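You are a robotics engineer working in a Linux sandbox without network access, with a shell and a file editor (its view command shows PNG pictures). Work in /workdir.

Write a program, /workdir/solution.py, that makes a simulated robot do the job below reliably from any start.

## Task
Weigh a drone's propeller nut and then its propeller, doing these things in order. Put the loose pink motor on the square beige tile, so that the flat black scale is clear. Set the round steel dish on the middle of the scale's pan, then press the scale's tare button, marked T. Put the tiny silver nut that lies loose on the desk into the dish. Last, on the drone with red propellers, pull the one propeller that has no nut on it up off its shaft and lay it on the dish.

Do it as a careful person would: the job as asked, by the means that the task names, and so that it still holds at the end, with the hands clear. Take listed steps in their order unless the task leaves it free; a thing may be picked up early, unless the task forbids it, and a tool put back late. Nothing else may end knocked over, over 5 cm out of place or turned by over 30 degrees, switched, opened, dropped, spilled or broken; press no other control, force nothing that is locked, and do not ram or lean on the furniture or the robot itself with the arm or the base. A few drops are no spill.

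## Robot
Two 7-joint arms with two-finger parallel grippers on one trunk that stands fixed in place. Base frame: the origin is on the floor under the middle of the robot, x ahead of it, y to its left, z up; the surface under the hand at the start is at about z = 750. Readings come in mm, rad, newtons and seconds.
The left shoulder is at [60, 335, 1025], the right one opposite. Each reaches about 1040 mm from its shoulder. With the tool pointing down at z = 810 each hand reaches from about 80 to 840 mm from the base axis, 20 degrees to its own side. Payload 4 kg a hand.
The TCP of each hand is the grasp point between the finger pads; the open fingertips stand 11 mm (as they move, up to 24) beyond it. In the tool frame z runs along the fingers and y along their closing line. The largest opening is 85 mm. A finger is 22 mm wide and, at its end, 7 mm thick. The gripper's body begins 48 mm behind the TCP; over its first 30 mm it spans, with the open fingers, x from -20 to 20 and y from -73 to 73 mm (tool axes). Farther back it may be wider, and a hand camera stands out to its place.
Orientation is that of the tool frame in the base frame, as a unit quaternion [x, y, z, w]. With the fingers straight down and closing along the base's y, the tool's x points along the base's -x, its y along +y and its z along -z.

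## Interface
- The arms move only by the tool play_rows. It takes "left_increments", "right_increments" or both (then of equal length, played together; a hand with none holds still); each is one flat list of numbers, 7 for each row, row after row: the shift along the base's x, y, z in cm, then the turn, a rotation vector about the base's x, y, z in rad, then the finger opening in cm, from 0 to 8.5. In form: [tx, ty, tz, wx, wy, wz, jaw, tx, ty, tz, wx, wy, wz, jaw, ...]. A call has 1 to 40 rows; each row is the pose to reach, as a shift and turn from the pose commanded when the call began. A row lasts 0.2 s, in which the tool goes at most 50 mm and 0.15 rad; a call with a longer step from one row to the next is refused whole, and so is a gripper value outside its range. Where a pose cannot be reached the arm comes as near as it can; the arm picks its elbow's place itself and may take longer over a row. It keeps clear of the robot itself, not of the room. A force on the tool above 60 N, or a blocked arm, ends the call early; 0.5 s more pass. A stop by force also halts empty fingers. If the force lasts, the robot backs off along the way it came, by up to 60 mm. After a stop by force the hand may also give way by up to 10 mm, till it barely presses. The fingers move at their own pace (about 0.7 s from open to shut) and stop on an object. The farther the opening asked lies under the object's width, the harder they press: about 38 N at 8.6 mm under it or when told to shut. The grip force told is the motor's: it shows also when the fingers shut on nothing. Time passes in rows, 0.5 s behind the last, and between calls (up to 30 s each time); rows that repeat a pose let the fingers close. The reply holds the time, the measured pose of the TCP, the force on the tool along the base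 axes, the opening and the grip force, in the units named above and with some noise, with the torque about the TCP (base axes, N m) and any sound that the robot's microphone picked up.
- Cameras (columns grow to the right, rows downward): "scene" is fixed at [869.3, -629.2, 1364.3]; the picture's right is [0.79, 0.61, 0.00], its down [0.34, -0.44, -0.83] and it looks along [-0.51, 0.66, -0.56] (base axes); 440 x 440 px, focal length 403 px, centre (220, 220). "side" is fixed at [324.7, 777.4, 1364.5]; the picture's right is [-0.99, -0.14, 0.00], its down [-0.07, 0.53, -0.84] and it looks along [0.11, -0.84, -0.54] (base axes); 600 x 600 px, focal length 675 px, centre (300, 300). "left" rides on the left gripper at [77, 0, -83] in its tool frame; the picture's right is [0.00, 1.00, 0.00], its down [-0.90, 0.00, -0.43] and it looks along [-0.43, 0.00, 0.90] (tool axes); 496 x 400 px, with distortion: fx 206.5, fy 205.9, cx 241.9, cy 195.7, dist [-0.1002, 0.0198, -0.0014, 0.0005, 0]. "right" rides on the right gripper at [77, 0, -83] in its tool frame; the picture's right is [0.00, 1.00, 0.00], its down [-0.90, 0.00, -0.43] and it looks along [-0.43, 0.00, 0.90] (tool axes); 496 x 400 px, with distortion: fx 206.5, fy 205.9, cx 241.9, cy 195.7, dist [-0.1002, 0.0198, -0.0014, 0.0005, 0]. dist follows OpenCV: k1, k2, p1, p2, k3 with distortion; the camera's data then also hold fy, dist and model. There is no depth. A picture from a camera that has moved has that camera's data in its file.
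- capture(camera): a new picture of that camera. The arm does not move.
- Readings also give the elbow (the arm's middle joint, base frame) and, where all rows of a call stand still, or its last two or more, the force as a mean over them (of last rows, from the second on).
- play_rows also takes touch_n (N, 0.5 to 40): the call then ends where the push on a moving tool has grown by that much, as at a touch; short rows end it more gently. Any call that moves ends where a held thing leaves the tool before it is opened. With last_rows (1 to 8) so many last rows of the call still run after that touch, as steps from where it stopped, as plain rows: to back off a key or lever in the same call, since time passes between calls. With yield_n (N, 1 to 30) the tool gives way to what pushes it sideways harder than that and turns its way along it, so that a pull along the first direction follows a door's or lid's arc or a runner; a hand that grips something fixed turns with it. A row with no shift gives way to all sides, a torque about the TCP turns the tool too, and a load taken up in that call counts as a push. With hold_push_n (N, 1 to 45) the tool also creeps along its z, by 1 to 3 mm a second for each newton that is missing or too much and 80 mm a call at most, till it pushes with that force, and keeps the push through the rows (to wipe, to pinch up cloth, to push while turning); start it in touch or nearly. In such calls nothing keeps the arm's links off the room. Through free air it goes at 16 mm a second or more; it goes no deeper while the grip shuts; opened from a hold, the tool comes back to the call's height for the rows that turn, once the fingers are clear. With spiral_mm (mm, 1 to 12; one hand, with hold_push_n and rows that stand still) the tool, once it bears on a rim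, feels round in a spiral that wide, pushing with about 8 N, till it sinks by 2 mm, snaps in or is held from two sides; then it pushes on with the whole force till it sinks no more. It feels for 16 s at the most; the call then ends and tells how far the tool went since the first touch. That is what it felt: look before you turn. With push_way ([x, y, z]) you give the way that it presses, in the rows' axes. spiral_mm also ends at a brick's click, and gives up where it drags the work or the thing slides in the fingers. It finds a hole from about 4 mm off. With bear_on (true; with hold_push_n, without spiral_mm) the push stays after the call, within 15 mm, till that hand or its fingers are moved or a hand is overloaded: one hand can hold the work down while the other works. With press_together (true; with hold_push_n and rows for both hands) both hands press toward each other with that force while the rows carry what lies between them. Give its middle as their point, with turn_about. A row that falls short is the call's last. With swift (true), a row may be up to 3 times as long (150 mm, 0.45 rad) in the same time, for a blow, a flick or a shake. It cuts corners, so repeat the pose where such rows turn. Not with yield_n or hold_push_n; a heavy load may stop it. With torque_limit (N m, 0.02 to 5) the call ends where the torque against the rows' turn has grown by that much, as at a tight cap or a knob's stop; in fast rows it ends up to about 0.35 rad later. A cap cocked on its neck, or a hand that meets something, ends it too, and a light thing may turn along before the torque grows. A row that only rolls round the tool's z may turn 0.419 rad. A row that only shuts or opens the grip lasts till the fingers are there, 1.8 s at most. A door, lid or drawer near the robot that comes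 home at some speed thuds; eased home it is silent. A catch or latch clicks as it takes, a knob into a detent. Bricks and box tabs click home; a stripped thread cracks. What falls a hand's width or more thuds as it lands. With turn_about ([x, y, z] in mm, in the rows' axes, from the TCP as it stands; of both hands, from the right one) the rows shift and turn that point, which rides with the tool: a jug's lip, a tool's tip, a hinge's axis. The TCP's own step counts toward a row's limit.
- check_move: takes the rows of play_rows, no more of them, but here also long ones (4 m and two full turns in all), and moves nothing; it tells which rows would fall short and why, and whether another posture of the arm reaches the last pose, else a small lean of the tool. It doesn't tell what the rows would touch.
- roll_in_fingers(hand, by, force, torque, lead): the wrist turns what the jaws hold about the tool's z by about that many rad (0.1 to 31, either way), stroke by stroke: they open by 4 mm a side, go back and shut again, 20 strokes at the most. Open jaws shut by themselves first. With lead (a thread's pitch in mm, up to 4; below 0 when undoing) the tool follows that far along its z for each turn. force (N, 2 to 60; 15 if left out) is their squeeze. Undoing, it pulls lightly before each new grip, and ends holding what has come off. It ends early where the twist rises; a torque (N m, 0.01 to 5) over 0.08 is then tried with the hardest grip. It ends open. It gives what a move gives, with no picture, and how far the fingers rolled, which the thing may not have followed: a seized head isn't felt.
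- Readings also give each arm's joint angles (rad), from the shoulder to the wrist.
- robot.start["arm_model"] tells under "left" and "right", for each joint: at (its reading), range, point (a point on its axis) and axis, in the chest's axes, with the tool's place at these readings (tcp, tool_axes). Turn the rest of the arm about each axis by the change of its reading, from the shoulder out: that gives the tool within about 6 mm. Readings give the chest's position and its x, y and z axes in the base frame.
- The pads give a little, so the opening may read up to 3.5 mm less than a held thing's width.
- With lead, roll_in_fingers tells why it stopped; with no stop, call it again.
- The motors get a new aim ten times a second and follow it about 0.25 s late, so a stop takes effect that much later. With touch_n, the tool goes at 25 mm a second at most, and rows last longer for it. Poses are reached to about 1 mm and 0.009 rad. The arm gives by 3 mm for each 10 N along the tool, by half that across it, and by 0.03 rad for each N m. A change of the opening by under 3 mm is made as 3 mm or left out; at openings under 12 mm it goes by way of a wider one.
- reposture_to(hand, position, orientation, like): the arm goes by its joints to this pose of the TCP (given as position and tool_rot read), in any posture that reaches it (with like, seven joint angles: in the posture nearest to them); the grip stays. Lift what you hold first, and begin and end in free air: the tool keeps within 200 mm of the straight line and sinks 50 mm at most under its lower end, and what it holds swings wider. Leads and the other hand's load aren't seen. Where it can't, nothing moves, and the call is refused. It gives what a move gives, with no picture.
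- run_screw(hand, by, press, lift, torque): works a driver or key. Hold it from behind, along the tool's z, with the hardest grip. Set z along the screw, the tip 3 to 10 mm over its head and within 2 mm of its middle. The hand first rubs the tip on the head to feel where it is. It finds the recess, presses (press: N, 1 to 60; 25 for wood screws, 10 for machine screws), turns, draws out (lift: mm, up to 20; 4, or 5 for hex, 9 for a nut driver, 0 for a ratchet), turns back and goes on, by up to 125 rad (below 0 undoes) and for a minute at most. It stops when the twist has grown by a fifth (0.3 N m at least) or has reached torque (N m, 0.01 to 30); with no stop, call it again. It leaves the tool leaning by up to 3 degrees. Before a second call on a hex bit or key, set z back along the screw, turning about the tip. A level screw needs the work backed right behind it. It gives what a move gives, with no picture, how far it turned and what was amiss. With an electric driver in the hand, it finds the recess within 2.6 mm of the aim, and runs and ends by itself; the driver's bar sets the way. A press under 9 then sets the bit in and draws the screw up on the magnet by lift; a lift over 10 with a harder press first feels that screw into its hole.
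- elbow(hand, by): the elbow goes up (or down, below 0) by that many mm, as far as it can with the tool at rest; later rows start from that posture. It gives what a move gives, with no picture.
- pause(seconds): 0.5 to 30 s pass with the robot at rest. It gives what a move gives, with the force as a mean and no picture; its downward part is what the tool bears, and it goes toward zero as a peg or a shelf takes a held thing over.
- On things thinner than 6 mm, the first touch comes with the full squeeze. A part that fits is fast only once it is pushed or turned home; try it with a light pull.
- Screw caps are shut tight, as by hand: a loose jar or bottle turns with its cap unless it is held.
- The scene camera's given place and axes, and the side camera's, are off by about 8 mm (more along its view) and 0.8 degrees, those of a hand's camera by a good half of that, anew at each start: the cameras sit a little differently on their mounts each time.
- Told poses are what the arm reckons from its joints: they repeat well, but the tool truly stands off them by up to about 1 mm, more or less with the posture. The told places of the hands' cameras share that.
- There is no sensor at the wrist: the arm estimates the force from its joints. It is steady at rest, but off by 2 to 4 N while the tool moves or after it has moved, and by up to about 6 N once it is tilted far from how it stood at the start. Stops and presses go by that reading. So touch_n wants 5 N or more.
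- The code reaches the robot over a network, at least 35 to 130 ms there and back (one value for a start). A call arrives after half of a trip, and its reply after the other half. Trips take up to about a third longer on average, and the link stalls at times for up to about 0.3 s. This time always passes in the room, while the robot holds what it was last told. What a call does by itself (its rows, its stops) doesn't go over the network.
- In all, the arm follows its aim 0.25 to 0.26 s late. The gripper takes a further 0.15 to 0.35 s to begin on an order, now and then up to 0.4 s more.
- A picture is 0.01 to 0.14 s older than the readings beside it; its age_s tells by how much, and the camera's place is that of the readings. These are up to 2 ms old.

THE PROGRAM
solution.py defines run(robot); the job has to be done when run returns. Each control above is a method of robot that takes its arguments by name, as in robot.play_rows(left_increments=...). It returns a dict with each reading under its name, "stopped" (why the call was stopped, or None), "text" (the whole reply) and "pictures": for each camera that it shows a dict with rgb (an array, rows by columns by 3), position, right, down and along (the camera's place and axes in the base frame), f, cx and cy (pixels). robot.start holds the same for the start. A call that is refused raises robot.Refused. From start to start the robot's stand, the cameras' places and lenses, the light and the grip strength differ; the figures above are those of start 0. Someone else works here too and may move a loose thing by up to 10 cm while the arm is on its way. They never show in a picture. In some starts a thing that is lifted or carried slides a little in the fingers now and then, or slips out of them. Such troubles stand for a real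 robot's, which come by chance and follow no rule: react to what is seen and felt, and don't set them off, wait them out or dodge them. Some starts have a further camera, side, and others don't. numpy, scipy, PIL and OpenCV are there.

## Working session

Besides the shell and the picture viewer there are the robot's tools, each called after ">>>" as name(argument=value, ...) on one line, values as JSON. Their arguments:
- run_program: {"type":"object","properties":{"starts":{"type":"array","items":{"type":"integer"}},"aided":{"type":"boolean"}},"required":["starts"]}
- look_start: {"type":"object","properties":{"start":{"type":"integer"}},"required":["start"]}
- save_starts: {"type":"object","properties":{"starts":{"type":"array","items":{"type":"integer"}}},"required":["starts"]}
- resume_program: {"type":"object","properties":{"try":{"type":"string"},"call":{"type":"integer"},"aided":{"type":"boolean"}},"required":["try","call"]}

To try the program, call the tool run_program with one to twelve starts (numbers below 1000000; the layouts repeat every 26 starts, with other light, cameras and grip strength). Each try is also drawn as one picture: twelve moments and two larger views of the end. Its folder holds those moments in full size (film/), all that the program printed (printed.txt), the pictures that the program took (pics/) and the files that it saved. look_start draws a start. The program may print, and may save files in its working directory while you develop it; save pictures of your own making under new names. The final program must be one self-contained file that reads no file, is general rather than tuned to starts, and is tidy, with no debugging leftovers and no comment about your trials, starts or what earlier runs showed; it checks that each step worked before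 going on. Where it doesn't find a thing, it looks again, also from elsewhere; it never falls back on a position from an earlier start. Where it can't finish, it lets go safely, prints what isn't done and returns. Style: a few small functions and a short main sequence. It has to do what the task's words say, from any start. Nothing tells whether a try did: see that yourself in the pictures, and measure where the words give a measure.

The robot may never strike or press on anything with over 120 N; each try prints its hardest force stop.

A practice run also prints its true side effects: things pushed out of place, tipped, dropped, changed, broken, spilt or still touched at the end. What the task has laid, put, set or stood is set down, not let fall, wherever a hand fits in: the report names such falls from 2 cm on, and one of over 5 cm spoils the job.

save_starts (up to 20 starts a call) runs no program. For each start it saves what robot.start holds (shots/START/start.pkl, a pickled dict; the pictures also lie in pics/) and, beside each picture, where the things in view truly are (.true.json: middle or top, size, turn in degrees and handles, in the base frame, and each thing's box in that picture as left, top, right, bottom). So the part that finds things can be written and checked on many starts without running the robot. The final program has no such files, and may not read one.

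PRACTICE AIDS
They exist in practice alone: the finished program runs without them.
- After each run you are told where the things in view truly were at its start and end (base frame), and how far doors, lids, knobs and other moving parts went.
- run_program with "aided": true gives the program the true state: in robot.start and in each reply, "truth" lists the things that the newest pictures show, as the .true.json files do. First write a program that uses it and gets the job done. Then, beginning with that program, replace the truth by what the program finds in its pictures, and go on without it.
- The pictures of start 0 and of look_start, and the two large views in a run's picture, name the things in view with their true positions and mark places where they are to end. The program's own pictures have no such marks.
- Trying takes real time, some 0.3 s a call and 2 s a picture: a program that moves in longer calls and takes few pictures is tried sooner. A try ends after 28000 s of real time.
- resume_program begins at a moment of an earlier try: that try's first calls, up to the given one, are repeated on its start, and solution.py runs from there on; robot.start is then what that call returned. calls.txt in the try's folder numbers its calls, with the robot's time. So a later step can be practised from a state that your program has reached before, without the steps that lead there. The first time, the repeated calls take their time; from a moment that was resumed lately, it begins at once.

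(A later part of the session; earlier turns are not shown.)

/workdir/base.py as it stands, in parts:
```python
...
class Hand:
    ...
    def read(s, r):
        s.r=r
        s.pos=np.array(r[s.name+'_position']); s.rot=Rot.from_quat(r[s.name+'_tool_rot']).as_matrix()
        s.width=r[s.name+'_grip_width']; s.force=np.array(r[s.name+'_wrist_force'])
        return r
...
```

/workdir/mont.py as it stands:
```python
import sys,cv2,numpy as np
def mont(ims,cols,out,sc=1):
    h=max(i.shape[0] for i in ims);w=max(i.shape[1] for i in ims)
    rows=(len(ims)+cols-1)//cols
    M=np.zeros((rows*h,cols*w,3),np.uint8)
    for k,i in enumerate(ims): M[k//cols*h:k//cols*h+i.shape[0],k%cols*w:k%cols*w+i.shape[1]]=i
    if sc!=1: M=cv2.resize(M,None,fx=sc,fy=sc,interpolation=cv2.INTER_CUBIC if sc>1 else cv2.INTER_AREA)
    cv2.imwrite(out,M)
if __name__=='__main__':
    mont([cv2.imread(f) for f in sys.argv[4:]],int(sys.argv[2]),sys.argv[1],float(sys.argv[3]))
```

>>> run_program(starts=[0], aided=true)

```text
start 0: the program ran to its end; ended at 80 s after 68 calls; force stops 0; side effects: none; picture: runs/004_start0/film.png
truly, at the start (base frame, mm): spare 2306 motor middle [390.0, 50.0, 774.0], turned -90.0 degrees; ceramic charging tile top [750.0, -10.0, 756.0], turned -90.0 degrees; parts dish middle [380.0, 240.0, 762.0], turned -90.0 degrees; kitchen scale pan top [398.0, 50.0, 768.0], turned -90.0 degrees; kitchen scale tare button middle [294.0, -5.0, 769.0], slid to -0.0 (shut 0.0, open 2.0); propeller nut middle [410.0, -100.0, 754.0], turned -90.0 degrees; nut dish top [380.0, 240.0, 757.0], turned -90.0 degrees; red drone nose starboard motor middle [365.0, -241.0, 776.0], turned to 0.0 degrees (shut 0.0, open 360.0); red nose starboard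 propeller middle [358.0, -250.0, 786.0], turned -90.0 degrees; red drone nose strap tab middle [426.0, -303.0, 796.0], turned to -0.0 degrees (shut 0.0, open 70.0); propeller nut middle [497.0, -263.0, 794.0], turned -90.0 degrees; red tail starboard propeller middle [494.0, -251.0, 786.0], turned -90.0 degrees; red drone nose battery strap middle [422.0, -328.0, 790.0], slid to -0.0 (shut -3.0, open 3.0); tied strap bundle middle [481.0, -203.0, 770.0], turned -88.0 degrees; red drone tail starboard motor middle [497.0, -263.0, 776.0], turned to -0.3 degrees (shut 0.0, open 360.0); red drone power socket middle [515.0, -351.0, 807.0], turned to 8.0 degrees (shut -15.0, open 45.0)
truly, at the end (base frame, mm): spare 2306 motor middle [390.0, 50.0, 774.0], turned -90.0 degrees; ceramic charging tile top [750.0, -10.0, 756.0], turned -90.0 degrees; parts dish middle [380.0, 240.0, 762.0], turned -90.0 degrees; kitchen scale pan top [398.0, 50.0, 768.0], turned -90.0 degrees; kitchen scale tare button middle [294.0, -5.0, 769.0], slid to -0.0 (shut 0.0, open 2.0); propeller nut middle [410.0, -100.0, 754.0], turned -90.0 degrees; nut dish top [380.0, 240.0, 757.0], turned -90.0 degrees; red drone nose starboard motor middle [365.0, -241.0, 776.0], turned to 0.0 degrees (shut 0.0, open 360.0); tied strap bundle middle [481.0, -203.0, 770.0], turned -88.0 degrees; red nose starboard propeller middle [358.0, -250.0, 786.0], turned -90.0 degrees; spare 2306 motor bell middle [398.0, 50.0, 787.0], turned to 0.0 degrees (shut 0.0, open 360.0); propeller nut middle [497.0, -263.0, 794.0], turned -90.0 degrees; red tail starboard propeller middle [494.0, -251.0, 786.0], turned -90.0 degrees; kitchen scale middle [380.0, 50.0, 759.0], turned -90.0 degrees; yellow battery plug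 middle [549.0, -26.0, 754.0], turned -180.0 degrees; red drone tail starboard motor middle [497.0, -263.0, 776.0], turned to -0.3 degrees (shut 0.0, open 360.0)
truly, parts that move: kitchen scale tare button slides from 0 (shut) to 2 (open) mm: -0 at the start, -0 to -0 on the way, -0 at the end; red drone nose starboard motor turns from 0 (shut) to 360 (open) degrees: 0 at the start, 0 to 0 on the way, 0 at the end; red drone nose strap tab turns from 0 (shut) to 70 (open) degrees: -0 at the start, -0 to -0 on the way, -0 at the end; red drone nose battery strap slides from -3 (shut) to 3 (open) mm: -0 at the start, -0 to -0 on the way, -0 at the end; red drone tail starboard motor turns from 0 (shut) to 360 (open) degrees: -0.3 at the start, -0.3 to -0.3 on the way, -0.3 at the end; red drone power socket turns from -15 (shut) to 45 (open) degrees: 8 at the start, 8 to 8 on the way, 8 at the end; red drone tail strap tab turns from 0 (shut) to 70 (open) degrees: -0 at the start, -0 to -0 on the way, -0 at the end; red drone tail battery strap slides from -3 (shut) to 3 (open) mm: -0 at the start, -0 to -0 on the way, -0 at the end
326.02 1004.  ] err [-0.38 -0.18  0.4 ] rot err [-0.12 -0.24  0.14] w 85.1 0.0 F [ 0.5 -1.3 -1.2] None [-0.97  0.13 -0.94  1.94 -0.03  1.01  0.84] []
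right t 53.9 to [ 331.31 -300.    986.16] err [ 0.59  0.4  -0.16] rot err [0.31 0.18 0.19] w 85.1 0.0 F [ 2.2 -0.4  1.3] None [-1.05 -0.51 -0.71  2.39 -0.65  0.81  0.72] []
right t 54.9 to [ 259.91 -300.    938.77] err [52.59 -0.1  34.33] rot err [ -0.15 -14.62   0.06] w 85.1 0.0 F [3.4 1.  1.3] None [-0.95 -0.58 -0.56  2.53 -0.78  0.74  0.88] []
right t 58.4 to [ 430.   -293.86 1006.68] err [ 0.7   0.06 -0.08] rot err [ 0.16  0.16 -0.16] w 85.1 0.1 F [ 2.5 -0.9  0.1] None [-0.64  0.33 -0.96  1.75  0.29  1.21  1.17] []
right t 61.9 to [ 450.32 -100.    817.45] err [-1.02 -0.1   0.25] rot err [ 0.11  0.   -0.23] w 85.1 0.1 F [ 0.9 -0.7  0.4] None [-0.07  0.91 -1.02  1.78  0.91  1.02  1.83] []
right t 63.9 to [ 421.59 -241.    939.87] err [0.21 0.4  0.73] rot err [-0.36  0.05 -0.07] w 85.1 0.1 F [ 1.4 -0.4 -0.3] None [-0.5   0.8  -1.25  1.65  0.58  1.45  2.29] []
right t 65.5 to [ 420.11 -241.    839.88] err [-0.11  0.1  -0.48] rot err [0.29 0.05 0.42] w 85.1 0.0 F [1.2 0.  1.3] None [-0.45  0.94 -1.13  1.78  0.73  1.24  2.19] []
right t 67.0 to [ 365. -241.  822.] err [ 0.1 -1.  -0.2] rot err [ 0.23 -0.11  0.  ] w 85.1 0.1 F [ 1.9  0.5 -0.2] None [-0.48  0.73 -1.12  2.21  0.96  0.83  1.86] []
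right t 69.2 to [ 552.85 -263.    889.88] err [ 0.45  0.8  -0.08] rot err [-0.47  0.05 -0.05] w 85.1 0.0 F [ 0.1 -0.2 -1.9] None [-0.35  1.03 -1.09  1.22  0.72  1.57  2.49] []
right t 70.8 to [ 537.32 -263.    852.45] err [-0.12 -0.3   0.35] rot err [ 0.23 -0.23  0.  ] w 85.1 0.1 F [ 0.5 -0.6  1.1] None [-0.46  0.93 -1.1   1.64  0.89  1.17  2.28] []
right t 72.8 to [ 420. -100.  950.] err [-0.3  1.   0.2] rot err [0.   0.34 0.11] w 85.1 0.2 F [ 0.1 -0.8  0.6] None [-0.16  0.69 -1.22  1.69  0.69  1.25  1.93] []
right t 74.0 to [419.7 -99.  950.2] err [ 0.7 -0.8  0. ] rot err [ 0.   -0.11 -0.11] w 85.1 0.0 F [ 0.5 -0.8  2. ] None [-0.16  0.69 -1.22  1.69  0.69  1.26  1.93] []
right t 76.0 to [420.4 -99.8 950.2] err [0. 0. 0.] rot err [0. 0. 0.] w 50.4 0.2 F [ 0.8 -0.9  2. ] None [-0.16  0.69 -1.22  1.69  0.69  1.26  1.93] []
right t 77.9 to [420.4 -99.8 950.2] err [0. 0. 0.] rot err [0. 0. 0.] w 20.5 0.0 F [ 0.6 -0.9  1.8] None [-0.16  0.69 -1.22  1.69  0.69  1.26  1.93] []
right t 79.9 to [420.4 -99.8 950.2] err [0. 0. 0.] rot err [0. 0. 0.] w 0.0 27.8 F [ 0.6 -0.8  2. ] None [-0.16  0.69 -1.22  1.69  0.69  1.26  1.93] []
```

```bash
cd /workdir; grep -E "^(left|right) t" runs/004_start0/printed.txt | head -20| cut -c1-200; python3 -c "
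import pickle
L=pickle.load(open('runs/004_start0/log.pkl','rb'))
print([(i,l[0]) for i,l in enumerate(L)]); print({k:v for k,v in L[0][2].items() if k not in('pictures','truth')})
from mont import mont
ims=[list(l[2]['pictures'].values())[0]['rgb'][...,::-1] for l in L]
mont([ims[i] for i in (0,3,5,7,8,9,10,11,12)],3,'v/a.png',1)
mont([ims[i] for i in (22,23,24,25,27,28)],2,'v/b.png',1.6)
"
```

```text
right t 2.5 to [ 400. -420. 1080.] err [0.6 0.7 0. ] rot err [0.11 0.   0.  ] w 85.1 0.1 F [ 1.1 -0.6 -1.2] None [-1.29  0.52 -1.6   1.62  0.52  1.55  2.81] []
left t 4.4 to [538.69 130.   986.16] err [ 0.21  0.   -0.46] rot err [-0.02 -0.18 -0.11] w 85.1 0.0 F [-1.  -1.6  1.1] None [ 0.17  0.94 -0.46  0.73  0.16  1.92  2.63] []
left t 6.4 to [ 433.86  130.   1006.68] err [-0.06  0.2   0.32] rot err [0.34 0.23 0.  ] w 85.1 0.1 F [ 2.7 -1.8 -0.2] None [ 0.1   0.36 -0.53  1.6   0.19  1.23  2.47] []
left t 8.8 to [ 466.02  156.02 1004.  ] err [ 0.58 -0.12  0.  ] rot err [-0.14 -0.37  0.04] w 85.1 0.0 F [ 0.5 -1.2 -0.7] None [ 0.05  0.44 -0.37  1.48 -0.    1.32  1.96] []
left t 11.1 to [440.   228.69 986.16] err [-0.9   0.41  0.74] rot err [-0.09 -0.06  0.1 ] w 85.1 0.0 F [ 1.7 -1.6  0. ] None [-0.29  0.28 -0.26  1.84 -0.41  1.08  1.81] []
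left t 13.6 to [ 413.98  156.02 1004.  ] err [ 0.42 -0.52 -0.4 ] rot err [-0.29  0.31  0.06] w 85.1 0.1 F [-0.5  1.5 -1.6] None [ 0.51  0.14  0.12  1.87 -0.09  0.97  0.44] []
left t 16.3 to [341.31 130.   986.16] err [-0.71 -0.5   0.14] rot err [0.34 0.18 0.07] w 85.1 0.0 F [0.9 2.1 0. ] None [ 0.79 -0.02 -0.13  2.2   0.51  0.75 -1.26] []
left t 18.7 to [269.91 130.   938.77] err [ 0.09  0.7  -0.17] rot err [-0.04 -0.33  0.11] w 85.1 0.0 F [1.4 1.2 4. ] None [ 1.23  0.17 -0.42  2.53  1.15  0.96 -2.58] []
left t 21.7 to [643.03  39.88 976.7 ] err [ 0.87 -0.18 -0.2 ] rot err [ 0.04 -0.11 -0.24] w 85.1 0.2 F [-1.5  0.8 -0.3] None [-0.03  0.71 -0.88  1.47  0.9   0.79 -0.68] []
left t 24.5 to [332.43  80.57 878.66] err [-0.43  0.53  0.74] rot err [ 0.14  0.4  -0.16] w 85.1 0.1 F [0.3 0.1 1.5] None [ 0.36  0.29 -0.65  2.4   1.33  0.4  -1.74] []
left t 27.6 to [398.    87.88 862.14] err [-0.2  -0.38 -0.64] rot err [-0.16 -0.16  0.32] w 85.1 0.0 F [ 0.3 -0.7  0.5] None [-0.11  0.89 -1.26  1.85  0.94  1.16  0.08] []
left t 29.5 to [380.   272.99 851.54] err [ 0.2   0.11 -0.44] rot err [ 0.08  0.08 -0.16] w 85.1 0.1 F [ 0.9 -1.2 -0.1] None [-0.7   0.85 -1.39  2.15  1.    1.07  0.33] []
left t 33.1 to [448.58 240.   829.02] err [-0.28 -0.7   0.58] rot err [ 0.14 -0.07  0.09] w 85.1 0.1 F [-0.4 -0.4  0.6] None [-0.44  1.38 -1.53  1.51  0.99  1.75  2.05] []
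left t 35.2 to [436.44  50.   907.87] err [-0.34  0.2   0.33] rot err [-0.1   0.18  0.13] w 85.1 0.1 F [-0.1  0.3 -0.9] None [-0.04  1.19 -1.55  1.38  0.94  1.68  1.78] []
left t 36.9 to [349.26  -5.   827.88] err [ 0.14  0.3  -0.68] rot err [-0.1   0.18  0.13] w 85.1 0.0 F [ 0.5 -0.7  0. ] None [ 0.09  1.28 -1.48  1.61  1.02  1.45  1.5 ] []
left t 40.2 to [ 400.  400. 1080.] err [0.7 0.3 0.9] rot err [ 0.11 -0.34 -0.11] w 85.1 0.1 F [-0.7 -0.8 -0.5] None [-1.12  0.82 -1.93  1.62  0.77  1.79  2.41] []
right t 42.8 to [ 528.69 -300.    986.16] err [-0.29 -0.8   0.84] rot err [0.05 0.18 0.22] w 85.1 0.0 F [ 1.5 -0.6 -0.1] None [-0.34  0.98 -1.11  0.98  0.62  1.95  2.6 ] []
right t 44.6 to [ 423.86 -300.   1006.68] err [-0.26 -0.2  -0.48] rot err [ 0.11 -0.11 -0.34] w 85.1 0.0 F [ 1.5 -0.5  0.6] None [-0.86  0.56 -1.44  1.76  0.57  1.34  2.44] []
right t 46.9 to [ 456.02 -326.02 1004.  ] err [ 0.58 -0.08  0.2 ] rot err [0.07 0.03 0.1 ] w 85.1 0.0 F [-1.8  1.6  0.9] None [-0.78  0.59 -1.15  1.57  0.39  1.41  1.95] []
right t 49.3 to [ 430.   -398.69  986.16] err [ 0.    0.49 -0.16] rot err [-0.24  0.24  0.05] w 85.1 0.1 F [ 0.6 -0.2 -2.5] None [-1.19  0.58 -1.06  1.71  0.07  1.21  1.72] []
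[(0, 'cal'), (1, 'cal'), (2, 'cal'), (3, 'cal'), (4, 'cal'), (5, 'cal'), (6, 'cal'), (7, 'tile'), (8, 'motor'), (9, 'motor'), (10, 'dish'), (11, 'dish'), (12, 'scale'), (13, 'tare'), (14, 'cal'), (15, 'cal'), (16, 'cal'), (17, 'cal'), (18, 'cal'), (19, 'cal'), (20, 'cal'), (21, 'cal'), (22, 'nut'), (23, 'prop'), (24, 'prop'), (25, 'prop'), (26, 'side'), (27, 'prop2'), (28, 'prop2'), (29, 'jaw'), (30, 'jaw'), (31, 'jaw'), (32, 'jaw')]
{'stopped': None, 'text': 'taken', 'taken': ''}
```

View /workdir/v/a.png

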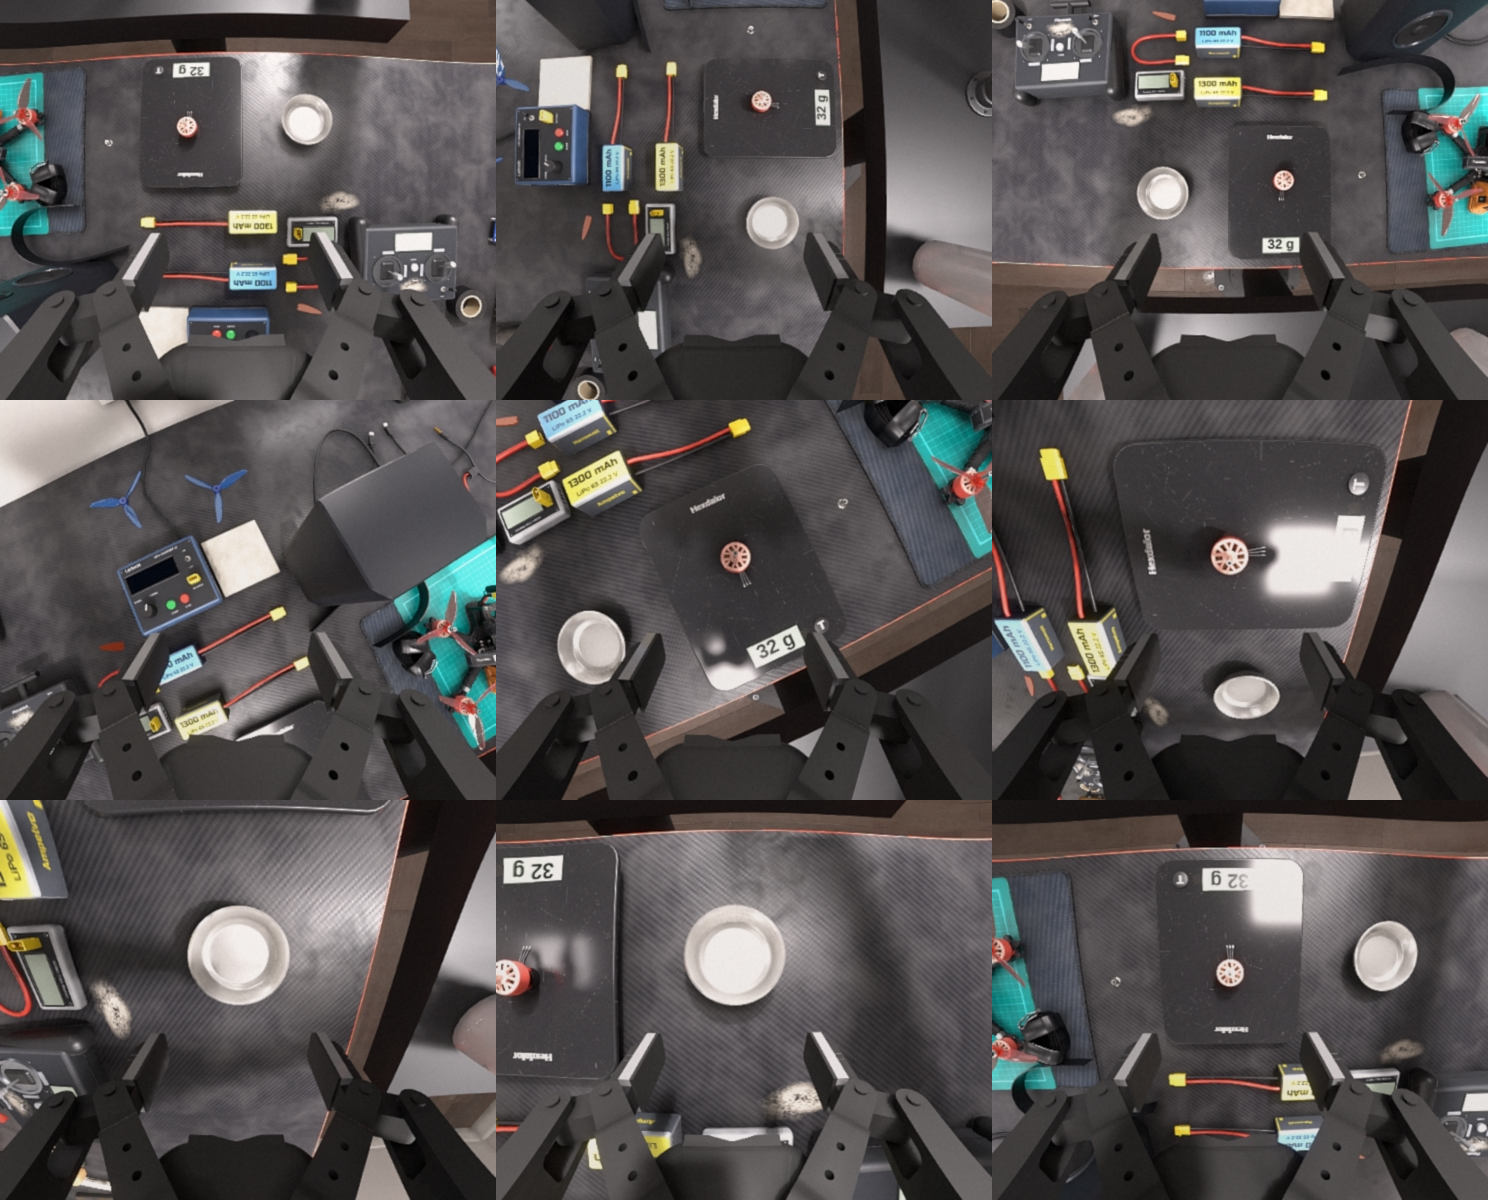

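View /workdir/v/b.png

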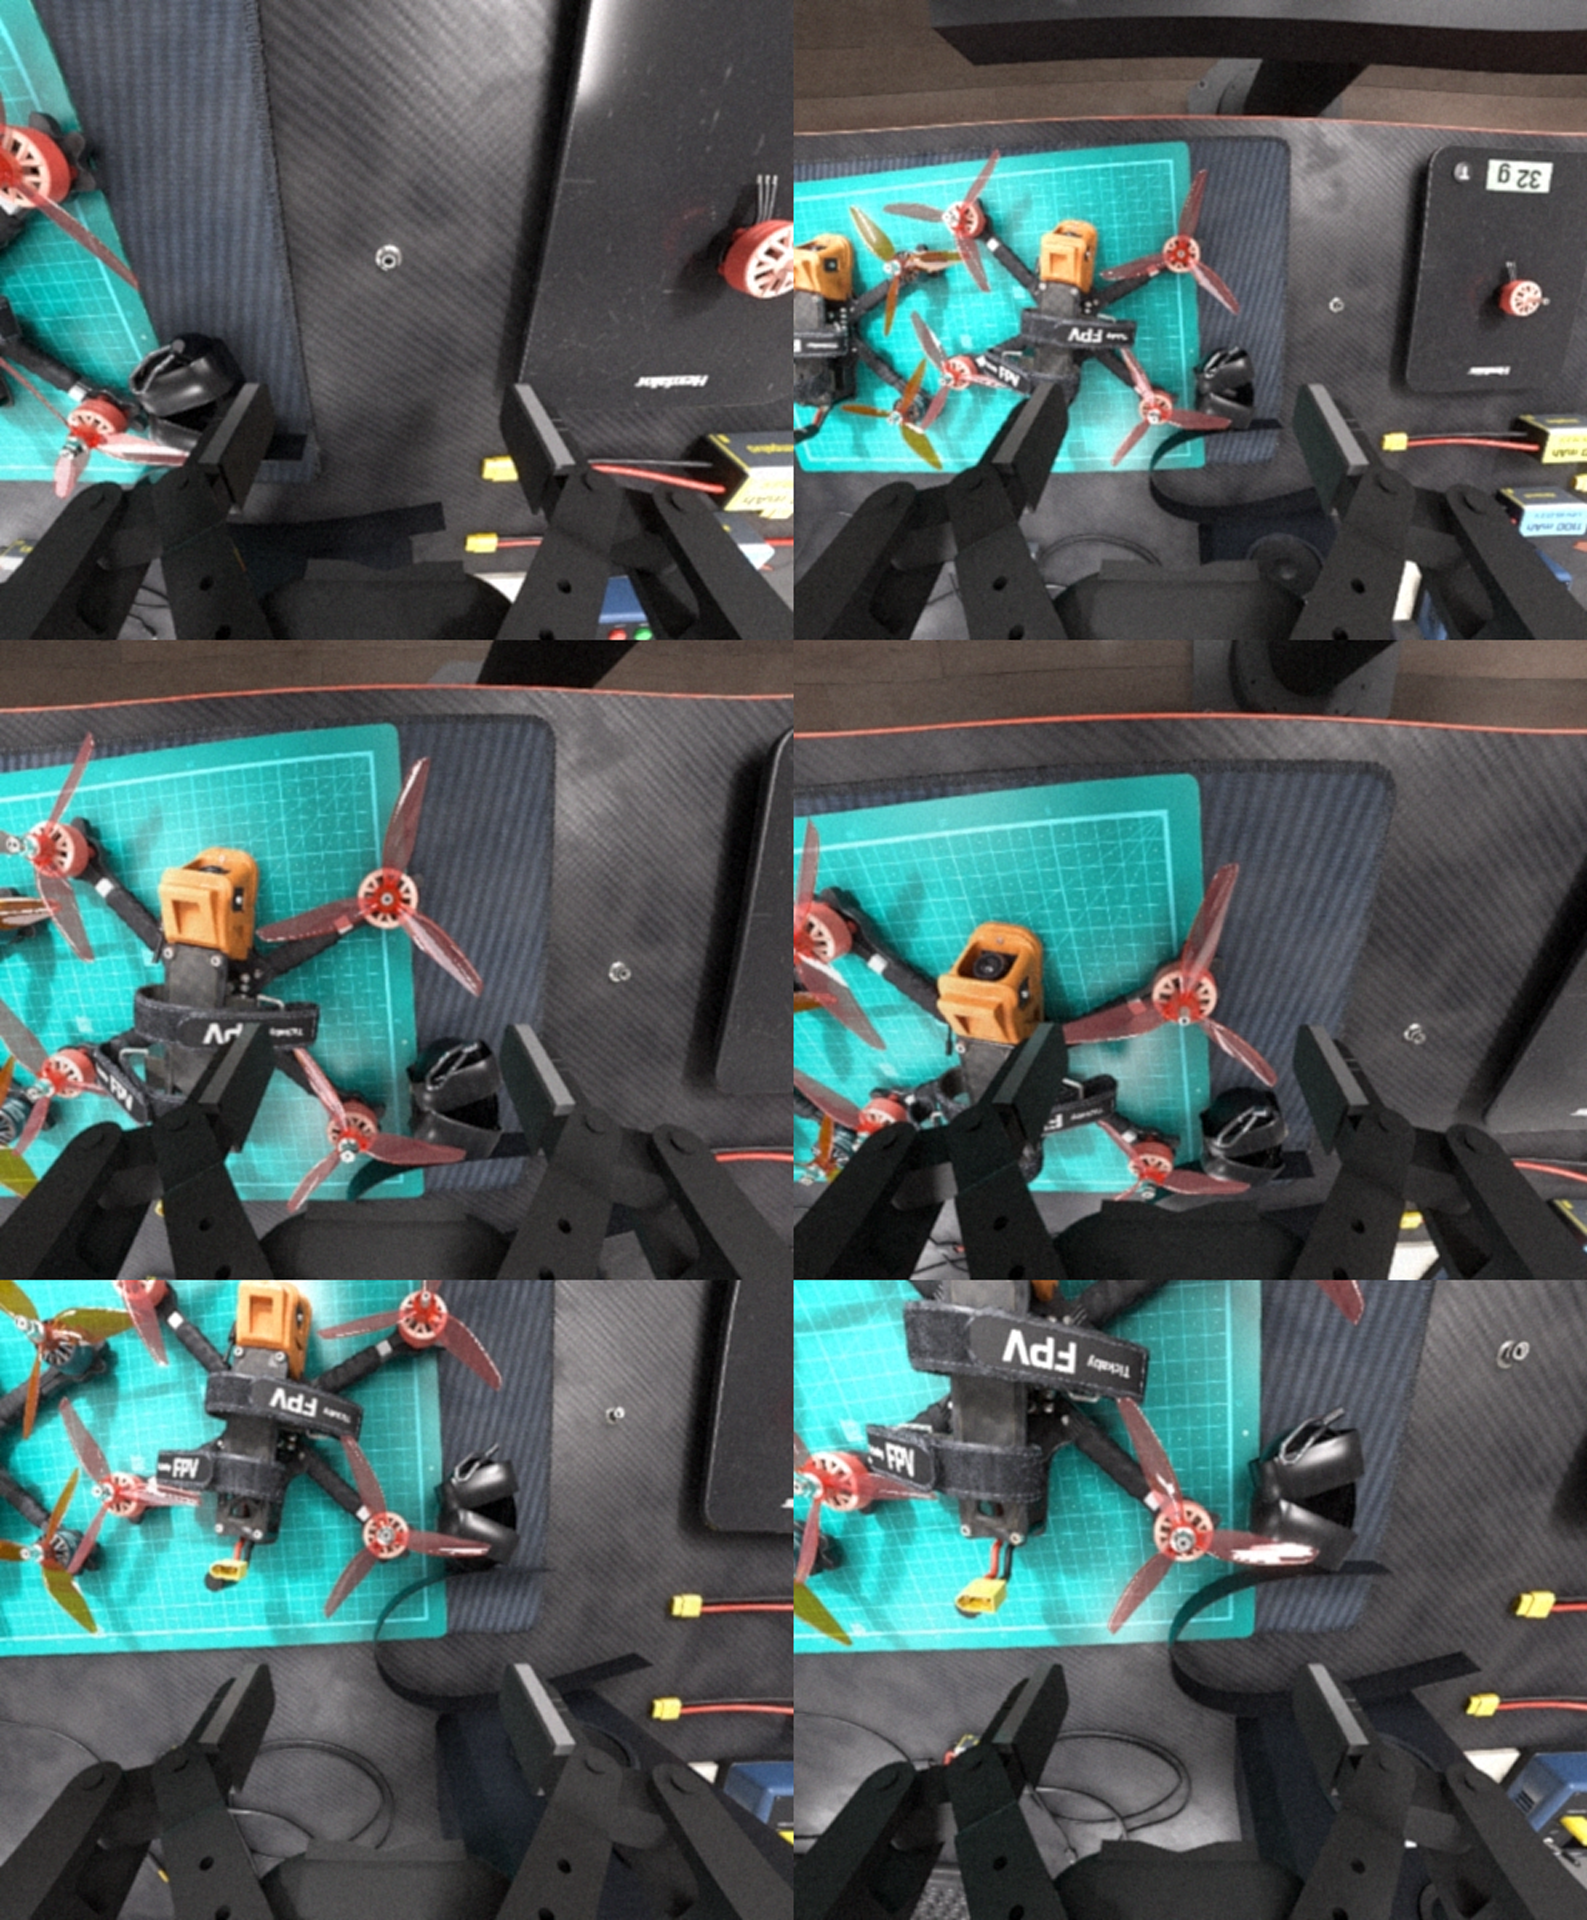

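```bash
cd /workdir; cat > t2.py <<'E'
import pickle,numpy as np,cv2,sys,time,itertools
from scipy.spatial.transform import Rotation as Rot
from scipy.optimize import least_squares
np.set_printoptions(precision=2,suppress=True,linewidth=200)
L=pickle.load(open(sys.argv[1]+'/log.pkl','rb'))
def cam(l):
    P=l[2]['pictures'][l[1]]
    return P,np.array(P['position']),np.column_stack([P['right'],P['down'],P['along']])
for l in L[::3]:
    if l[0]=='side': continue
    P,c,A=cam(l); R=Rot.from_quat(l[3][l[1]+'_tool_rot']).as_matrix()
    print(l[0],l[1],R.T@(c-l[3][l[1]+'_position']),np.degrees(Rot.from_matrix(R.T@A).as_rotvec()))
def calib(ls):
    sift=cv2.SIFT_create(1500,contrastThreshold=0.02)
    F=[]
    for l in ls:
        P,c,A=cam(l)
        g=cv2.cvtColor(P['rgb'],cv2.COLOR_RGB2GRAY)
        m=np.zeros_like(g);m[:228]=255; m[:320,185:295]=255; m[:275,:90]=255;m[:275,390:]=255
        k,d=sift.detectAndCompute(g,m)
        K=np.array([[P['f'],0,P['cx']],[0,P['fy'],P['cy']],[0,0,1]])
        px=np.array([q.pt for q in k])+OFF
        n=cv2.undistortPointsIter(px[:,None],K,np.array(P['dist']),None,None,(3,30,1e-6))[:,0]
        n=np.c_[n,np.ones(len(n))]; n/=np.linalg.norm(n,axis=1)[:,None]
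        F.append((n,d,c,A))
    M=[]
    for a,b in itertools.combinations(F,2):
        ms=[m for m,n in cv2.BFMatcher().knnMatch(a[1],b[1],k=2) if m.distance<.75*n.distance]
        M.append((a[0][[m.queryIdx for m in ms]],a[2],a[3],b[0][[m.trainIdx for m in ms]],b[2],b[3]))
    def res(x):
        D=Rot.from_rotvec(x[3:]/200).as_matrix();o=[]
        for na,ca,Aa,nb,cb,Ab in M:
            ra=na@(Aa@D).T;rb=nb@(Ab@D).T;t=cb+Ab@x[:3]-ca-Aa@x[:3]
            e=np.cross(ra,rb)@t
            o.append(206*e/np.sqrt((np.cross(ra,t)**2).sum(1)+(np.cross(rb,t)**2).sum(1)))
        return np.concatenate(o+[x/10])
    x=np.zeros(6)
    for s in (2,.3):
        r=least_squares(res,x,loss='cauchy',f_scale=s);x=r.x
    e=res(x); 
    print(len(e),(abs(e)<.6).sum(),np.median(abs(e)),np.median(abs(res(0*x))),x,np.sqrt(np.diag(np.linalg.inv(r.jac.T@r.jac)))*.25)
    return x
X={}
for OFF in (.25,-.75,-.25):
  print(OFF)
  for h in ('left','right'):
    ls=[l for l in L if l[1]==h and l[0]=='cal']
    t=time.time();calib(ls); 
    calib(ls[:4]);calib([ls[i] for i in (0,1,3,5)])
    X[h]=calib([l for l in L if l[1]==h and l[0] not in('side','jaw')])
pickle.dump(X,open('X.pkl','wb'))
E
python3 t2.py runs/004_start0
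```

```text
cal left [ 77.61   1.82 -83.51] [-20.05 -20.03  88.34]
cal left [ 75.82   0.26 -83.98] [-20.07 -20.01  88.33]
cal left [ 76.87  -1.68 -83.61] [-19.85 -20.01  88.3 ]
motor left [ 74.87   0.41 -83.51] [-20.03 -20.03  88.26]
scale left [ 77.69   2.25 -83.3 ] [-20.06 -20.04  88.33]
cal right [ 74.97  -0.62 -82.15] [-20.06 -19.91  88.41]
cal right [ 77.38   1.56 -82.12] [-19.85 -19.97  88.33]
cal right [ 76.26   1.55 -82.01] [-20.11 -19.91  88.34]
prop right [ 75.01  -0.78 -82.86] [-20.05 -19.93  88.34]
prop2 right [ 75.08  -0.54 -82.74] [-20.01 -20.03  88.27]
jaw right [ 75.67  -0.7  -82.2 ] [-20.03 -19.99  88.35]
0.25
2087 1443 0.22744503476376168 1.9644894048332255 [ 1.93 -0.31 -0.42  1.61  0.79  0.93] [0.08 0.49 2.36 0.07 0.04 0.17]
583 383 0.2501910588932163 1.5567048669221013 [ 1.48 -0.09 -0.15  1.75  1.03  1.16] [0.45 0.55 2.45 0.13 0.23 0.38]
613 449 0.20052699042196132 2.2144697977948566 [ 2.   -0.42  0.41  1.58  0.75  0.95] [0.13 0.56 2.5  0.11 0.06 0.31]
4837 2566 0.47423480333706086 2.455466701261271 [ 1.85  0.2  -3.96  1.51  0.72  1.64] [0.05 0.06 0.16 0.04 0.03 0.04]
3286 2189 0.3047006349421699 1.4802365839480136 [ 1.02 -5.42  0.61 -0.2  -1.25 -0.89] [0.01 0.42 2.32 0.01 0.03 0.18]
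500 284 0.43454553882740454 1.5504202809841887 [ 1.37 -4.35 -0.17  0.38 -1.34 -1.29] [0.51 0.58 2.51 0.19 0.29 0.4 ]
674 451 0.2642750110492592 1.3139320860144101 [ 0.94 -4.69 -0.48  0.38 -1.2  -1.03] [0.11 0.55 2.58 0.14 0.06 0.3 ]
5919 3255 0.45084042171547556 1.9230134361598483 [ 1.11 -4.07 -2.21  0.25 -1.37 -0.45] [0.03 0.06 0.16 0.03 0.02 0.07]
-0.75
2087 1434 0.24186703191749606 2.6270353437487786 [ 3.17  1.01 -0.51  1.4   1.05  0.85] [0.09 0.52 2.4  0.07 0.04 0.18]
583 379 0.25749491439232935 1.3314279220935572 [1.92 1.34 0.11 1.67 1.65 1.28] [0.47 0.64 2.47 0.21 0.24 0.42]
613 441 0.22369402630396948 3.105038304462905 [3.23 0.65 0.53 1.28 0.96 1.13] [0.13 0.58 2.55 0.11 0.07 0.34]
4837 2530 0.49346639739171566 3.0474706237946587 [ 2.76  0.84 -4.05  0.98  1.07  1.78] [0.03 0.06 0.17 0.04 0.02 0.04]
3286 2186 0.29929687033840335 0.8565221473093574 [ 2.04 -3.13 -0.14  0.08 -1.08 -0.07] [0.06 0.44 2.26 0.04 0.04 0.17]
500 288 0.4396409811219575 1.0913333727065082 [ 2.26 -3.72 -0.22 -0.15 -0.99 -0.98] [0.5  0.56 2.52 0.16 0.28 0.39]
674 449 0.2590502042326678 0.5283508625377051 [ 2.1  -3.6  -0.45  0.11 -0.95 -1.02] [0.11 0.56 2.57 0.14 0.07 0.32]
5919 3243 0.4617806652061796 1.3082788263714344 [ 2.03 -3.19 -2.75 -0.18 -1.02 -0.41] [0.05 0.08 0.17 0.04 0.03 0.08]
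-0.25
2087 1441 0.23137429977762314 2.229316554994275 [ 2.58  0.27 -0.49  1.47  0.92  0.81] [0.04 0.5  2.38 0.06 0.04 0.14]
583 379 0.2525969128497524 1.4742337216501054 [ 1.71  0.48 -0.04  1.64  1.34  1.16] [0.46 0.62 2.45 0.2  0.23 0.4 ]
613 443 0.2070571432567216 2.6562539558293468 [ 2.65 -0.01  0.47  1.38  0.86  0.93] [0.13 0.55 2.52 0.09 0.06 0.31]
4837 2549 0.4816475128650428 2.731187702276139 [ 2.29  0.49 -4.03  1.23  0.9   1.71] [0.05 0.06 0.16 0.04 0.03 0.04]
3286 2197 0.30039868483260523 1.1338342096567735 [ 1.62 -3.68 -0.39  0.19 -1.21 -0.5 ] [0.05 0.44 2.3  0.04 0.04 0.17]
500 288 0.4404016432258648 1.309730279676144 [ 1.81 -4.02 -0.19  0.13 -1.16 -1.14] [0.5  0.56 2.51 0.17 0.29 0.39]
674 453 0.26856045203189616 0.8666700176216345 [ 1.51 -4.15 -0.46  0.24 -1.06 -1.09] [0.11 0.56 2.58 0.14 0.07 0.32]
5919 3236 0.4635118427973611 1.6042720825640766 [ 1.68 -4.61 -2.65 -0.52 -1.17 -0.86] [0.05 0.04 0.17 0.02 0.03 0.07]
```

```bash
cd /workdir; cat > t3.py <<'E'
exec(open('t2.py').read().split("for l in L[::3]")[0])
for l in L:
    if l[0]=='side': continue
    P,c,A=cam(l); R=Rot.from_quat(l[3][l[1]+'_tool_rot']).as_matrix()
    print(l[0],l[1],l[3][l[1]+'_position'],(c-l[3][l[1]+'_position'])-R@[77,0,-83],np.degrees(Rot.from_matrix(A@(R@Rot.from_rotvec([-20.03,-20.0,88.33],degrees=True).as_matrix()).T).as_rotvec()),P['age_s'])
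def cam(l):
    P=l[2]['pictures'][l[1]];R=Rot.from_quat(l[3][l[1]+'_tool_rot']).as_matrix()
    A=np.column_stack([P['right'],P['down'],P['along']])
    return P,l[3][l[1]+'_position']+R@[77,0,-83],A
exec('def calib'+open('t2.py').read().split("def calib")[1])
E
python3 t3.py runs/004_start0
```

```text
cal left [538.9, 130.0, 985.7] [-0.33  1.81  0.73] [-0.01 -0.03 -0.01] 0.044
cal left [433.8, 130.2, 1007.0] [-0.37  1.8   0.61] [0.12 0.08 0.04] 0.044
cal left [466.6, 155.9, 1004.0] [-0.45  2.03  0.52] [ 0.08 -0.07 -0.09] 0.039
cal left [439.1, 229.1, 986.9] [-0.26  1.48  0.39] [ 0.03  0.01 -0.  ] 0.05
cal left [414.4, 155.5, 1003.6] [-0.47  1.86  0.48] [-0.01 -0.07  0.02] 0.029
cal left [340.6, 129.5, 986.3] [-0.27  2.11  0.63] [ 0.07 -0.02  0.01] 0.032
cal left [270.0, 130.7, 938.6] [-0.52  1.68  0.34] [ 0.08 -0.1   0.1 ] 0.021
tile left [643.9, 39.7, 976.5] [-0.89  1.58  0.56] [ 0.08 -0.08  0.06] 0.037
motor left [332.0, 81.1, 879.4] [-0.55  1.52  0.38] [ 0.04  0.02 -0.05] 0.02
motor left [397.8, 87.5, 861.5] [-0.4   2.13  0.52] [ 0.02 -0.03  0.06] 0.02
dish left [380.2, 273.1, 851.1] [-0.7   1.68  0.39] [ 0.02 -0.03 -0.02] 0.019
dish left [448.3, 239.3, 829.6] [-0.42  2.19  0.69] [-0.01 -0.12  0.07] 0.034
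scale left [436.1, 50.2, 908.2] [-0.59  2.25  0.47] [-0.01 -0.05 -0.01] 0.046
tare left [349.4, -4.7, 827.2] [-0.49  1.75  0.57] [-0.01 -0.   -0.  ] 0.037
cal right [528.4, -300.8, 987.0] [ 1.94 -0.73 -0.96] [0.03 0.   0.04] 0.016
cal right [423.6, -300.2, 1006.2] [ 2.03 -0.6  -0.85] [ 0.09  0.04 -0.06] 0.037
cal right [456.6, -326.1, 1004.2] [ 1.91 -0.61 -0.83] [ 0.15  0.06 -0.02] 0.025
cal right [430.0, -398.2, 986.0] [ 1.72 -0.45 -1.31] [0.03 0.02 0.1 ] 0.047
cal right [403.6, -326.2, 1004.4] [ 1.47 -0.73 -0.81] [ 0.16 -0.03  0.01] 0.016
cal right [331.9, -299.6, 986.0] [ 1.93 -0.67 -0.97] [ 0.13 -0.03  0.09] 0.047
cal right [312.5, -300.1, 973.1] [ 1.55 -0.39 -0.94] [ 0.03 -0.06  0.04] 0.041
cal right [430.7, -293.8, 1006.6] [ 1.55 -0.73 -0.98] [ 0.01 -0.11  0.02] 0.025
nut right [449.3, -100.1, 817.7] [ 1.6  -0.36 -0.9 ] [ 0.11  0.04 -0.1 ] 0.033
prop right [421.8, -240.6, 940.6] [ 1.99 -0.81 -0.95] [-0.12  0.09  0.03] 0.032
prop right [420.0, -240.9, 839.4] [ 1.88 -0.79 -0.65] [ 0.05  0.03 -0.01] 0.037
prop right [365.1, -242.0, 821.8] [ 2.03 -0.63 -0.75] [0.03 0.03 0.05] 0.038
prop2 right [553.3, -262.2, 889.8] [ 1.79 -0.53 -0.75] [-0.03 -0.01  0.06] 0.047
prop2 right [537.2, -263.3, 852.8] [ 2.07 -0.83 -1.01] [ 0.14 -0.03 -0.  ] 0.039
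jaw right [420.4, -99.8, 950.2] [ 1.33 -0.7  -0.79] [ 0.02  0.   -0.01] 0.02
jaw right [420.4, -99.8, 950.2] [ 1.33 -0.7  -0.79] [ 0.01  0.01 -0.02] 0.02
jaw right [420.4, -99.8, 950.2] [ 1.33 -0.7  -0.79] [ 0.01  0.01 -0.02] 0.044
jaw right [420.4, -99.8, 950.2] [ 1.33 -0.7  -0.79] [ 0.01  0.01 -0.01] 0.04
0.25
2087 1439 0.22882807752162854 1.9350634629804466 [  2.1    5.34 -28.64   1.61   0.79   0.83] [0.11 1.51 7.38 0.07 0.04 0.18]
583 378 0.2602410765408616 1.514130344505891 [ 2.17 -0.32  0.03  1.67  0.65  1.14] [0.44 0.54 2.45 0.12 0.23 0.38]
613 444 0.19801751422027133 2.135025432567587 [ 1.87 -0.62 -0.28  1.5   0.75  0.94] [0.13 0.55 2.46 0.11 0.06 0.31]
4837 2550 0.49021074255022173 2.4404502274634017 [ 2.03  0.17 -3.65  1.53  0.64  1.59] [0.05 0.05 0.16 0.04 0.03 0.04]
3286 2204 0.3096675186915604 1.4697814928291755 [ 1.13 -5.14  0.86 -0.11 -1.36 -0.66] [0.04 0.44 2.42 0.02 0.04 0.18]
500 292 0.4309437187428238 1.5594610932720476 [ 1.21 -4.21 -0.01  0.42 -1.45 -1.03] [0.53 0.57 2.5  0.18 0.3  0.4 ]
674 453 0.2685775768971159 1.3263389304996935 [ 0.89 -4.61 -0.02  0.44 -1.22 -0.86] [0.11 0.54 2.49 0.14 0.06 0.3 ]
5919 3270 0.45293728674876854 1.8945672309197388 [ 0.98 -3.83 -2.26  0.29 -1.39 -0.16] [0.03 0.06 0.16 0.03 0.02 0.07]
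-0.75
2087 1430 0.24643799808924385 2.6334525713014396 [  3.42   7.29 -31.5    1.38   1.07   0.75] [0.12 1.57 7.53 0.07 0.04 0.18]
583 377 0.2589477410965954 1.3246993622855423 [2.72 0.86 0.26 1.45 1.23 1.15] [0.46 0.63 2.48 0.2  0.24 0.42]
613 436 0.2173640098760002 3.022653341983705 [ 3.09  0.46 -0.18  1.2   0.96  1.17] [0.13 0.56 2.44 0.12 0.07 0.34]
4837 2523 0.5098778671879665 3.073197663128897 [ 2.86  0.8  -3.75  1.01  1.02  1.74] [0.03 0.06 0.17 0.04 0.02 0.04]
3286 2193 0.3022498249087808 0.8354341909809408 [ 1.99 -3.1   1.63  0.19 -1.14  0.21] [0.06 0.6  3.11 0.04 0.04 0.18]
500 285 0.4357831657375173 1.0618929134125852 [ 2.05 -3.58 -0.05 -0.12 -1.07 -0.69] [0.52 0.55 2.5  0.16 0.29 0.4 ]
674 453 0.27173293790066877 0.5356354070245308 [ 2.06 -3.47  0.03  0.17 -0.97 -0.86] [0.11 0.55 2.49 0.14 0.07 0.32]
5919 3211 0.4881069499967176 1.2931763727449963 [ 2.07 -4.33 -3.02 -0.94 -1.   -0.67] [0.05 0.03 0.17 0.01 0.03 0.08]
-0.25
2087 1432 0.22987764691496543 2.2281507297699195 [  2.88   6.38 -30.69   1.47   0.92   0.57] [0.09 1.52 7.38 0.06 0.04 0.16]
583 376 0.2591446813210129 1.446575341871676 [ 2.5  -0.07  0.09  1.38  0.93  1.  ] [0.45 0.57 2.45 0.15 0.23 0.39]
613 438 0.2031007065628254 2.5497723715094605 [ 2.5  -0.13 -0.23  1.33  0.85  1.  ] [0.13 0.53 2.45 0.09 0.07 0.31]
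4837 2533 0.4946519532182831 2.732110217137078 [ 2.42  0.43 -3.77  1.23  0.84  1.66] [0.05 0.06 0.16 0.04 0.03 0.04]
3286 2206 0.3023129327552254 1.1151174963025374 [ 1.5  -3.7   1.07  0.25 -1.26  0.  ] [0.05 0.5  2.6  0.04 0.04 0.17]
500 287 0.43319655751225244 1.3176196011903551 [ 1.61 -3.88 -0.03  0.16 -1.25 -0.87] [0.53 0.56 2.5  0.16 0.3  0.39]
674 455 0.27177417916336677 0.8693514184099475 [ 1.47 -4.05  0.01  0.3  -1.08 -0.92] [0.11 0.54 2.49 0.14 0.07 0.32]
5919 3251 0.4598975603587365 1.5784949354897357 [ 1.53 -4.16 -2.63 -0.36 -1.19 -0.46] [0.05 0.03 0.16 0.01 0.03 0.07]
```

```bash
cd /workdir; cat > vis0.py <<'E'
import pickle,numpy as np,cv2,sys,time,itertools
from scipy.spatial.transform import Rotation as Rot
from scipy.optimize import least_squares
from mont import mont
np.set_printoptions(precision=2,suppress=True,linewidth=200)
class View:
    def __init__(s,l,x=np.zeros(6)):
        P=l[2]['pictures'][l[1]];R=Rot.from_quat(l[3][l[1]+'_tool_rot']).as_matrix()
        s.R=R;s.p=np.array(l[3][l[1]+'_position'])
        s.A0=np.column_stack([P['right'],P['down'],P['along']]);s.c0=s.p+R@[77,0,-83]
        s.rgb=P['rgb'];s.K=np.array([[P['f'],0,P['cx']],[0,P['fy'],P['cy']],[0,0,1]]);s.dist=np.array(P['dist'])
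        s.fix(x)
    def fix(s,x):
        s.c=s.c0+s.A0@x[:3];s.A=s.A0@Rot.from_rotvec(x[3:]/200).as_matrix()
    def project(s,P):
        q=(np.asarray(P,float)-s.c)@s.A; z=np.maximum(q[...,2],1)
        x,y=q[...,0]/z,q[...,1]/z;k1,k2,p1,p2,k3=s.dist;r=x*x+y*y;g=1+k1*r+k2*r*r
        return np.stack([(x*g+2*p1*x*y+p2*(r+2*x*x))*s.K[0,0]+s.K[0,2],(y*g+p1*(r+2*y*y)+2*p2*x*y)*s.K[1,1]+s.K[1,2]],-1)
    def ortho(s,c,half,res):
        g=np.arange(-half,half+res/2,res);X,Y=np.meshgrid(g,g,indexing='ij')
        px=s.project(np.stack([X,Y,0*X],-1)+c).astype(np.float32)
        return cv2.remap(s.rgb,px[...,0],px[...,1],cv2.INTER_CUBIC)
def calib(V):
    sift=cv2.SIFT_create(1500,contrastThreshold=0.02);F=[]
    for v in V:
        g=cv2.cvtColor(v.rgb,cv2.COLOR_RGB2GRAY)
        m=np.zeros_like(g);m[:215]=255; m[:305,190:295]=255; m[:265,:90]=255;m[:265,390:]=255
        k,d=sift.detectAndCompute(g,m)
        px=np.array([q.pt for q in k])-.25
        n=cv2.undistortPointsIter(px[:,None],v.K,v.dist,None,None,(3,30,1e-6))[:,0]
        n=np.c_[n,np.ones(len(n))]; n/=np.linalg.norm(n,axis=1)[:,None]
        F.append((n,d))
    M=[]
    for i,j in itertools.combinations(range(len(V)),2):
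        ms=[m for m,n in cv2.BFMatcher().knnMatch(F[i][1],F[j][1],k=2) if m.distance<.8*n.distance]
        na,nb=F[i][0][[m.queryIdx for m in ms]],F[j][0][[m.trainIdx for m in ms]]
        ra,rb=na@V[i].A0.T,nb@V[j].A0.T;t=V[j].c0-V[i].c0;n=np.cross(ra,rb);nn=np.linalg.norm(n,axis=1)
        z=V[i].c0[2]+ra[:,2]*(np.cross(t,rb)*n).sum(1)/nn**2
        ok=(abs(n@t)/nn<20)&(abs(z-780)<100)
        M.append((i,j,na[ok],nb[ok]))
    def res(x):
        for k,v in enumerate(V): v.fix(x[:6]+x[6+6*k:12+6*k])
        o=[]
        for i,j,na,nb in M:
            ra=na@V[i].A.T;rb=nb@V[j].A.T;t=V[j].c-V[i].c
            o.append(206*np.cross(ra,rb)@t/np.sqrt((np.cross(ra,t)**2).sum(1)+(np.cross(rb,t)**2).sum(1)))
        return np.concatenate(o)
    def cost(x,s):
        e=res(x)
        return np.r_[np.sign(e)*np.sqrt(np.log1p((e/s)**2)),x[:6]/[4,4,4,2,2,2],x[6:]/.25]
    x=np.zeros(6+6*len(V))
    for s in (2,.4):
        r=least_squares(cost,x,args=(s,),max_nfev=25);x=r.x
    e=res(x); 
    print(len(e),(abs(e)<.6).sum(),round(np.median(abs(e)),2),x[:6],np.sqrt(np.diag(np.linalg.inv(r.jac.T@r.jac)))[:6],x[6:].reshape(-1,6).std(0))
    return x[:6]
if __name__=='__main__':
  L=pickle.load(open(sys.argv[1]+'/log.pkl','rb'));X={}
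  for h in ('left','right'):
    ls=[View(l) for l in L if l[1]==h and l[0]=='cal']
    t=time.time();calib(ls); print(time.time()-t)
    calib(ls[:4]);calib([ls[i] for i in (0,1,3,5)])
    X[h]=calib([View(l) for l in L if l[1]==h and l[0] not in('side','jaw')])
  pickle.dump(X,open('X.pkl','wb'))
  V=lambda i:View(L[i],X[L[i][1]])
  ims=[V(24).ortho([365,-241,786],35,.14),V(25).ortho([365,-241,786],35,.14),V(28).ortho([497,-263,786],35,.14),V(22).ortho([410,-100,754],35,.14),V(10).ortho([380,240,774],50,.2),V(11).ortho([380,240,751],50,.2),V(8).ortho([398,50,789],35,.14),V(13).ortho([398,50,789],35,.14),V(13).ortho([294,20,769],50,.2)]
  for im in ims:
      for k in range(0,501,50): cv2.circle(im,(k,250),1,(0,255,0));cv2.circle(im,(250,k),1,(0,255,0))
  mont([i[...,::-1] for i in ims],3,'v/a.png')
E
python3 vis0.py runs/004_start0
```

```text
1669 1389 0.17 [ 2.53  0.11 -0.05  1.41  0.85  1.25] [0.17 0.83 3.89 0.15 0.12 0.4 ] [0.06 0.04 0.06 0.06 0.07 0.08]
1.45839262008667
460 368 0.19 [2.47 0.54 0.12 1.67 0.96 1.31] [0.76 0.97 3.92 0.34 0.42 0.68] [0.02 0.02 0.02 0.02 0.05 0.1 ]
482 413 0.16 [ 2.51  0.05 -0.02  1.45  0.86  1.03] [0.24 0.89 3.92 0.24 0.17 0.65] [0.04 0.04 0.04 0.04 0.04 0.05]
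3272 2592 0.18 [ 2.57  0.76 -3.95  1.44  0.84  1.31] [0.11 0.18 0.58 0.12 0.09 0.18] [0.07 0.08 0.07 0.09 0.12 0.1 ]
2731 2157 0.22 [ 1.52 -3.44 -0.76  0.27 -1.3   0.13] [0.15 0.76 3.88 0.13 0.12 0.41] [0.13 0.07 0.1  0.1  0.07 0.11]
2.4608266353607178
438 329 0.27 [ 0.7  -3.37 -0.57  0.46 -0.95  0.32] [0.68 0.9  3.93 0.34 0.41 0.7 ] [0.05 0.02 0.07 0.08 0.08 0.01]
523 426 0.19 [ 1.57 -3.77 -0.57  0.34 -1.24 -0.37] [0.23 0.84 3.93 0.23 0.18 0.7 ] [0.03 0.05 0.05 0.02 0.06 0.05]
4480 3366 0.25 [ 1.46 -3.38 -1.98  0.21 -1.33  0.13] [0.12 0.19 0.69 0.11 0.1  0.24] [0.12 0.09 0.1  0.09 0.09 0.1 ]
```

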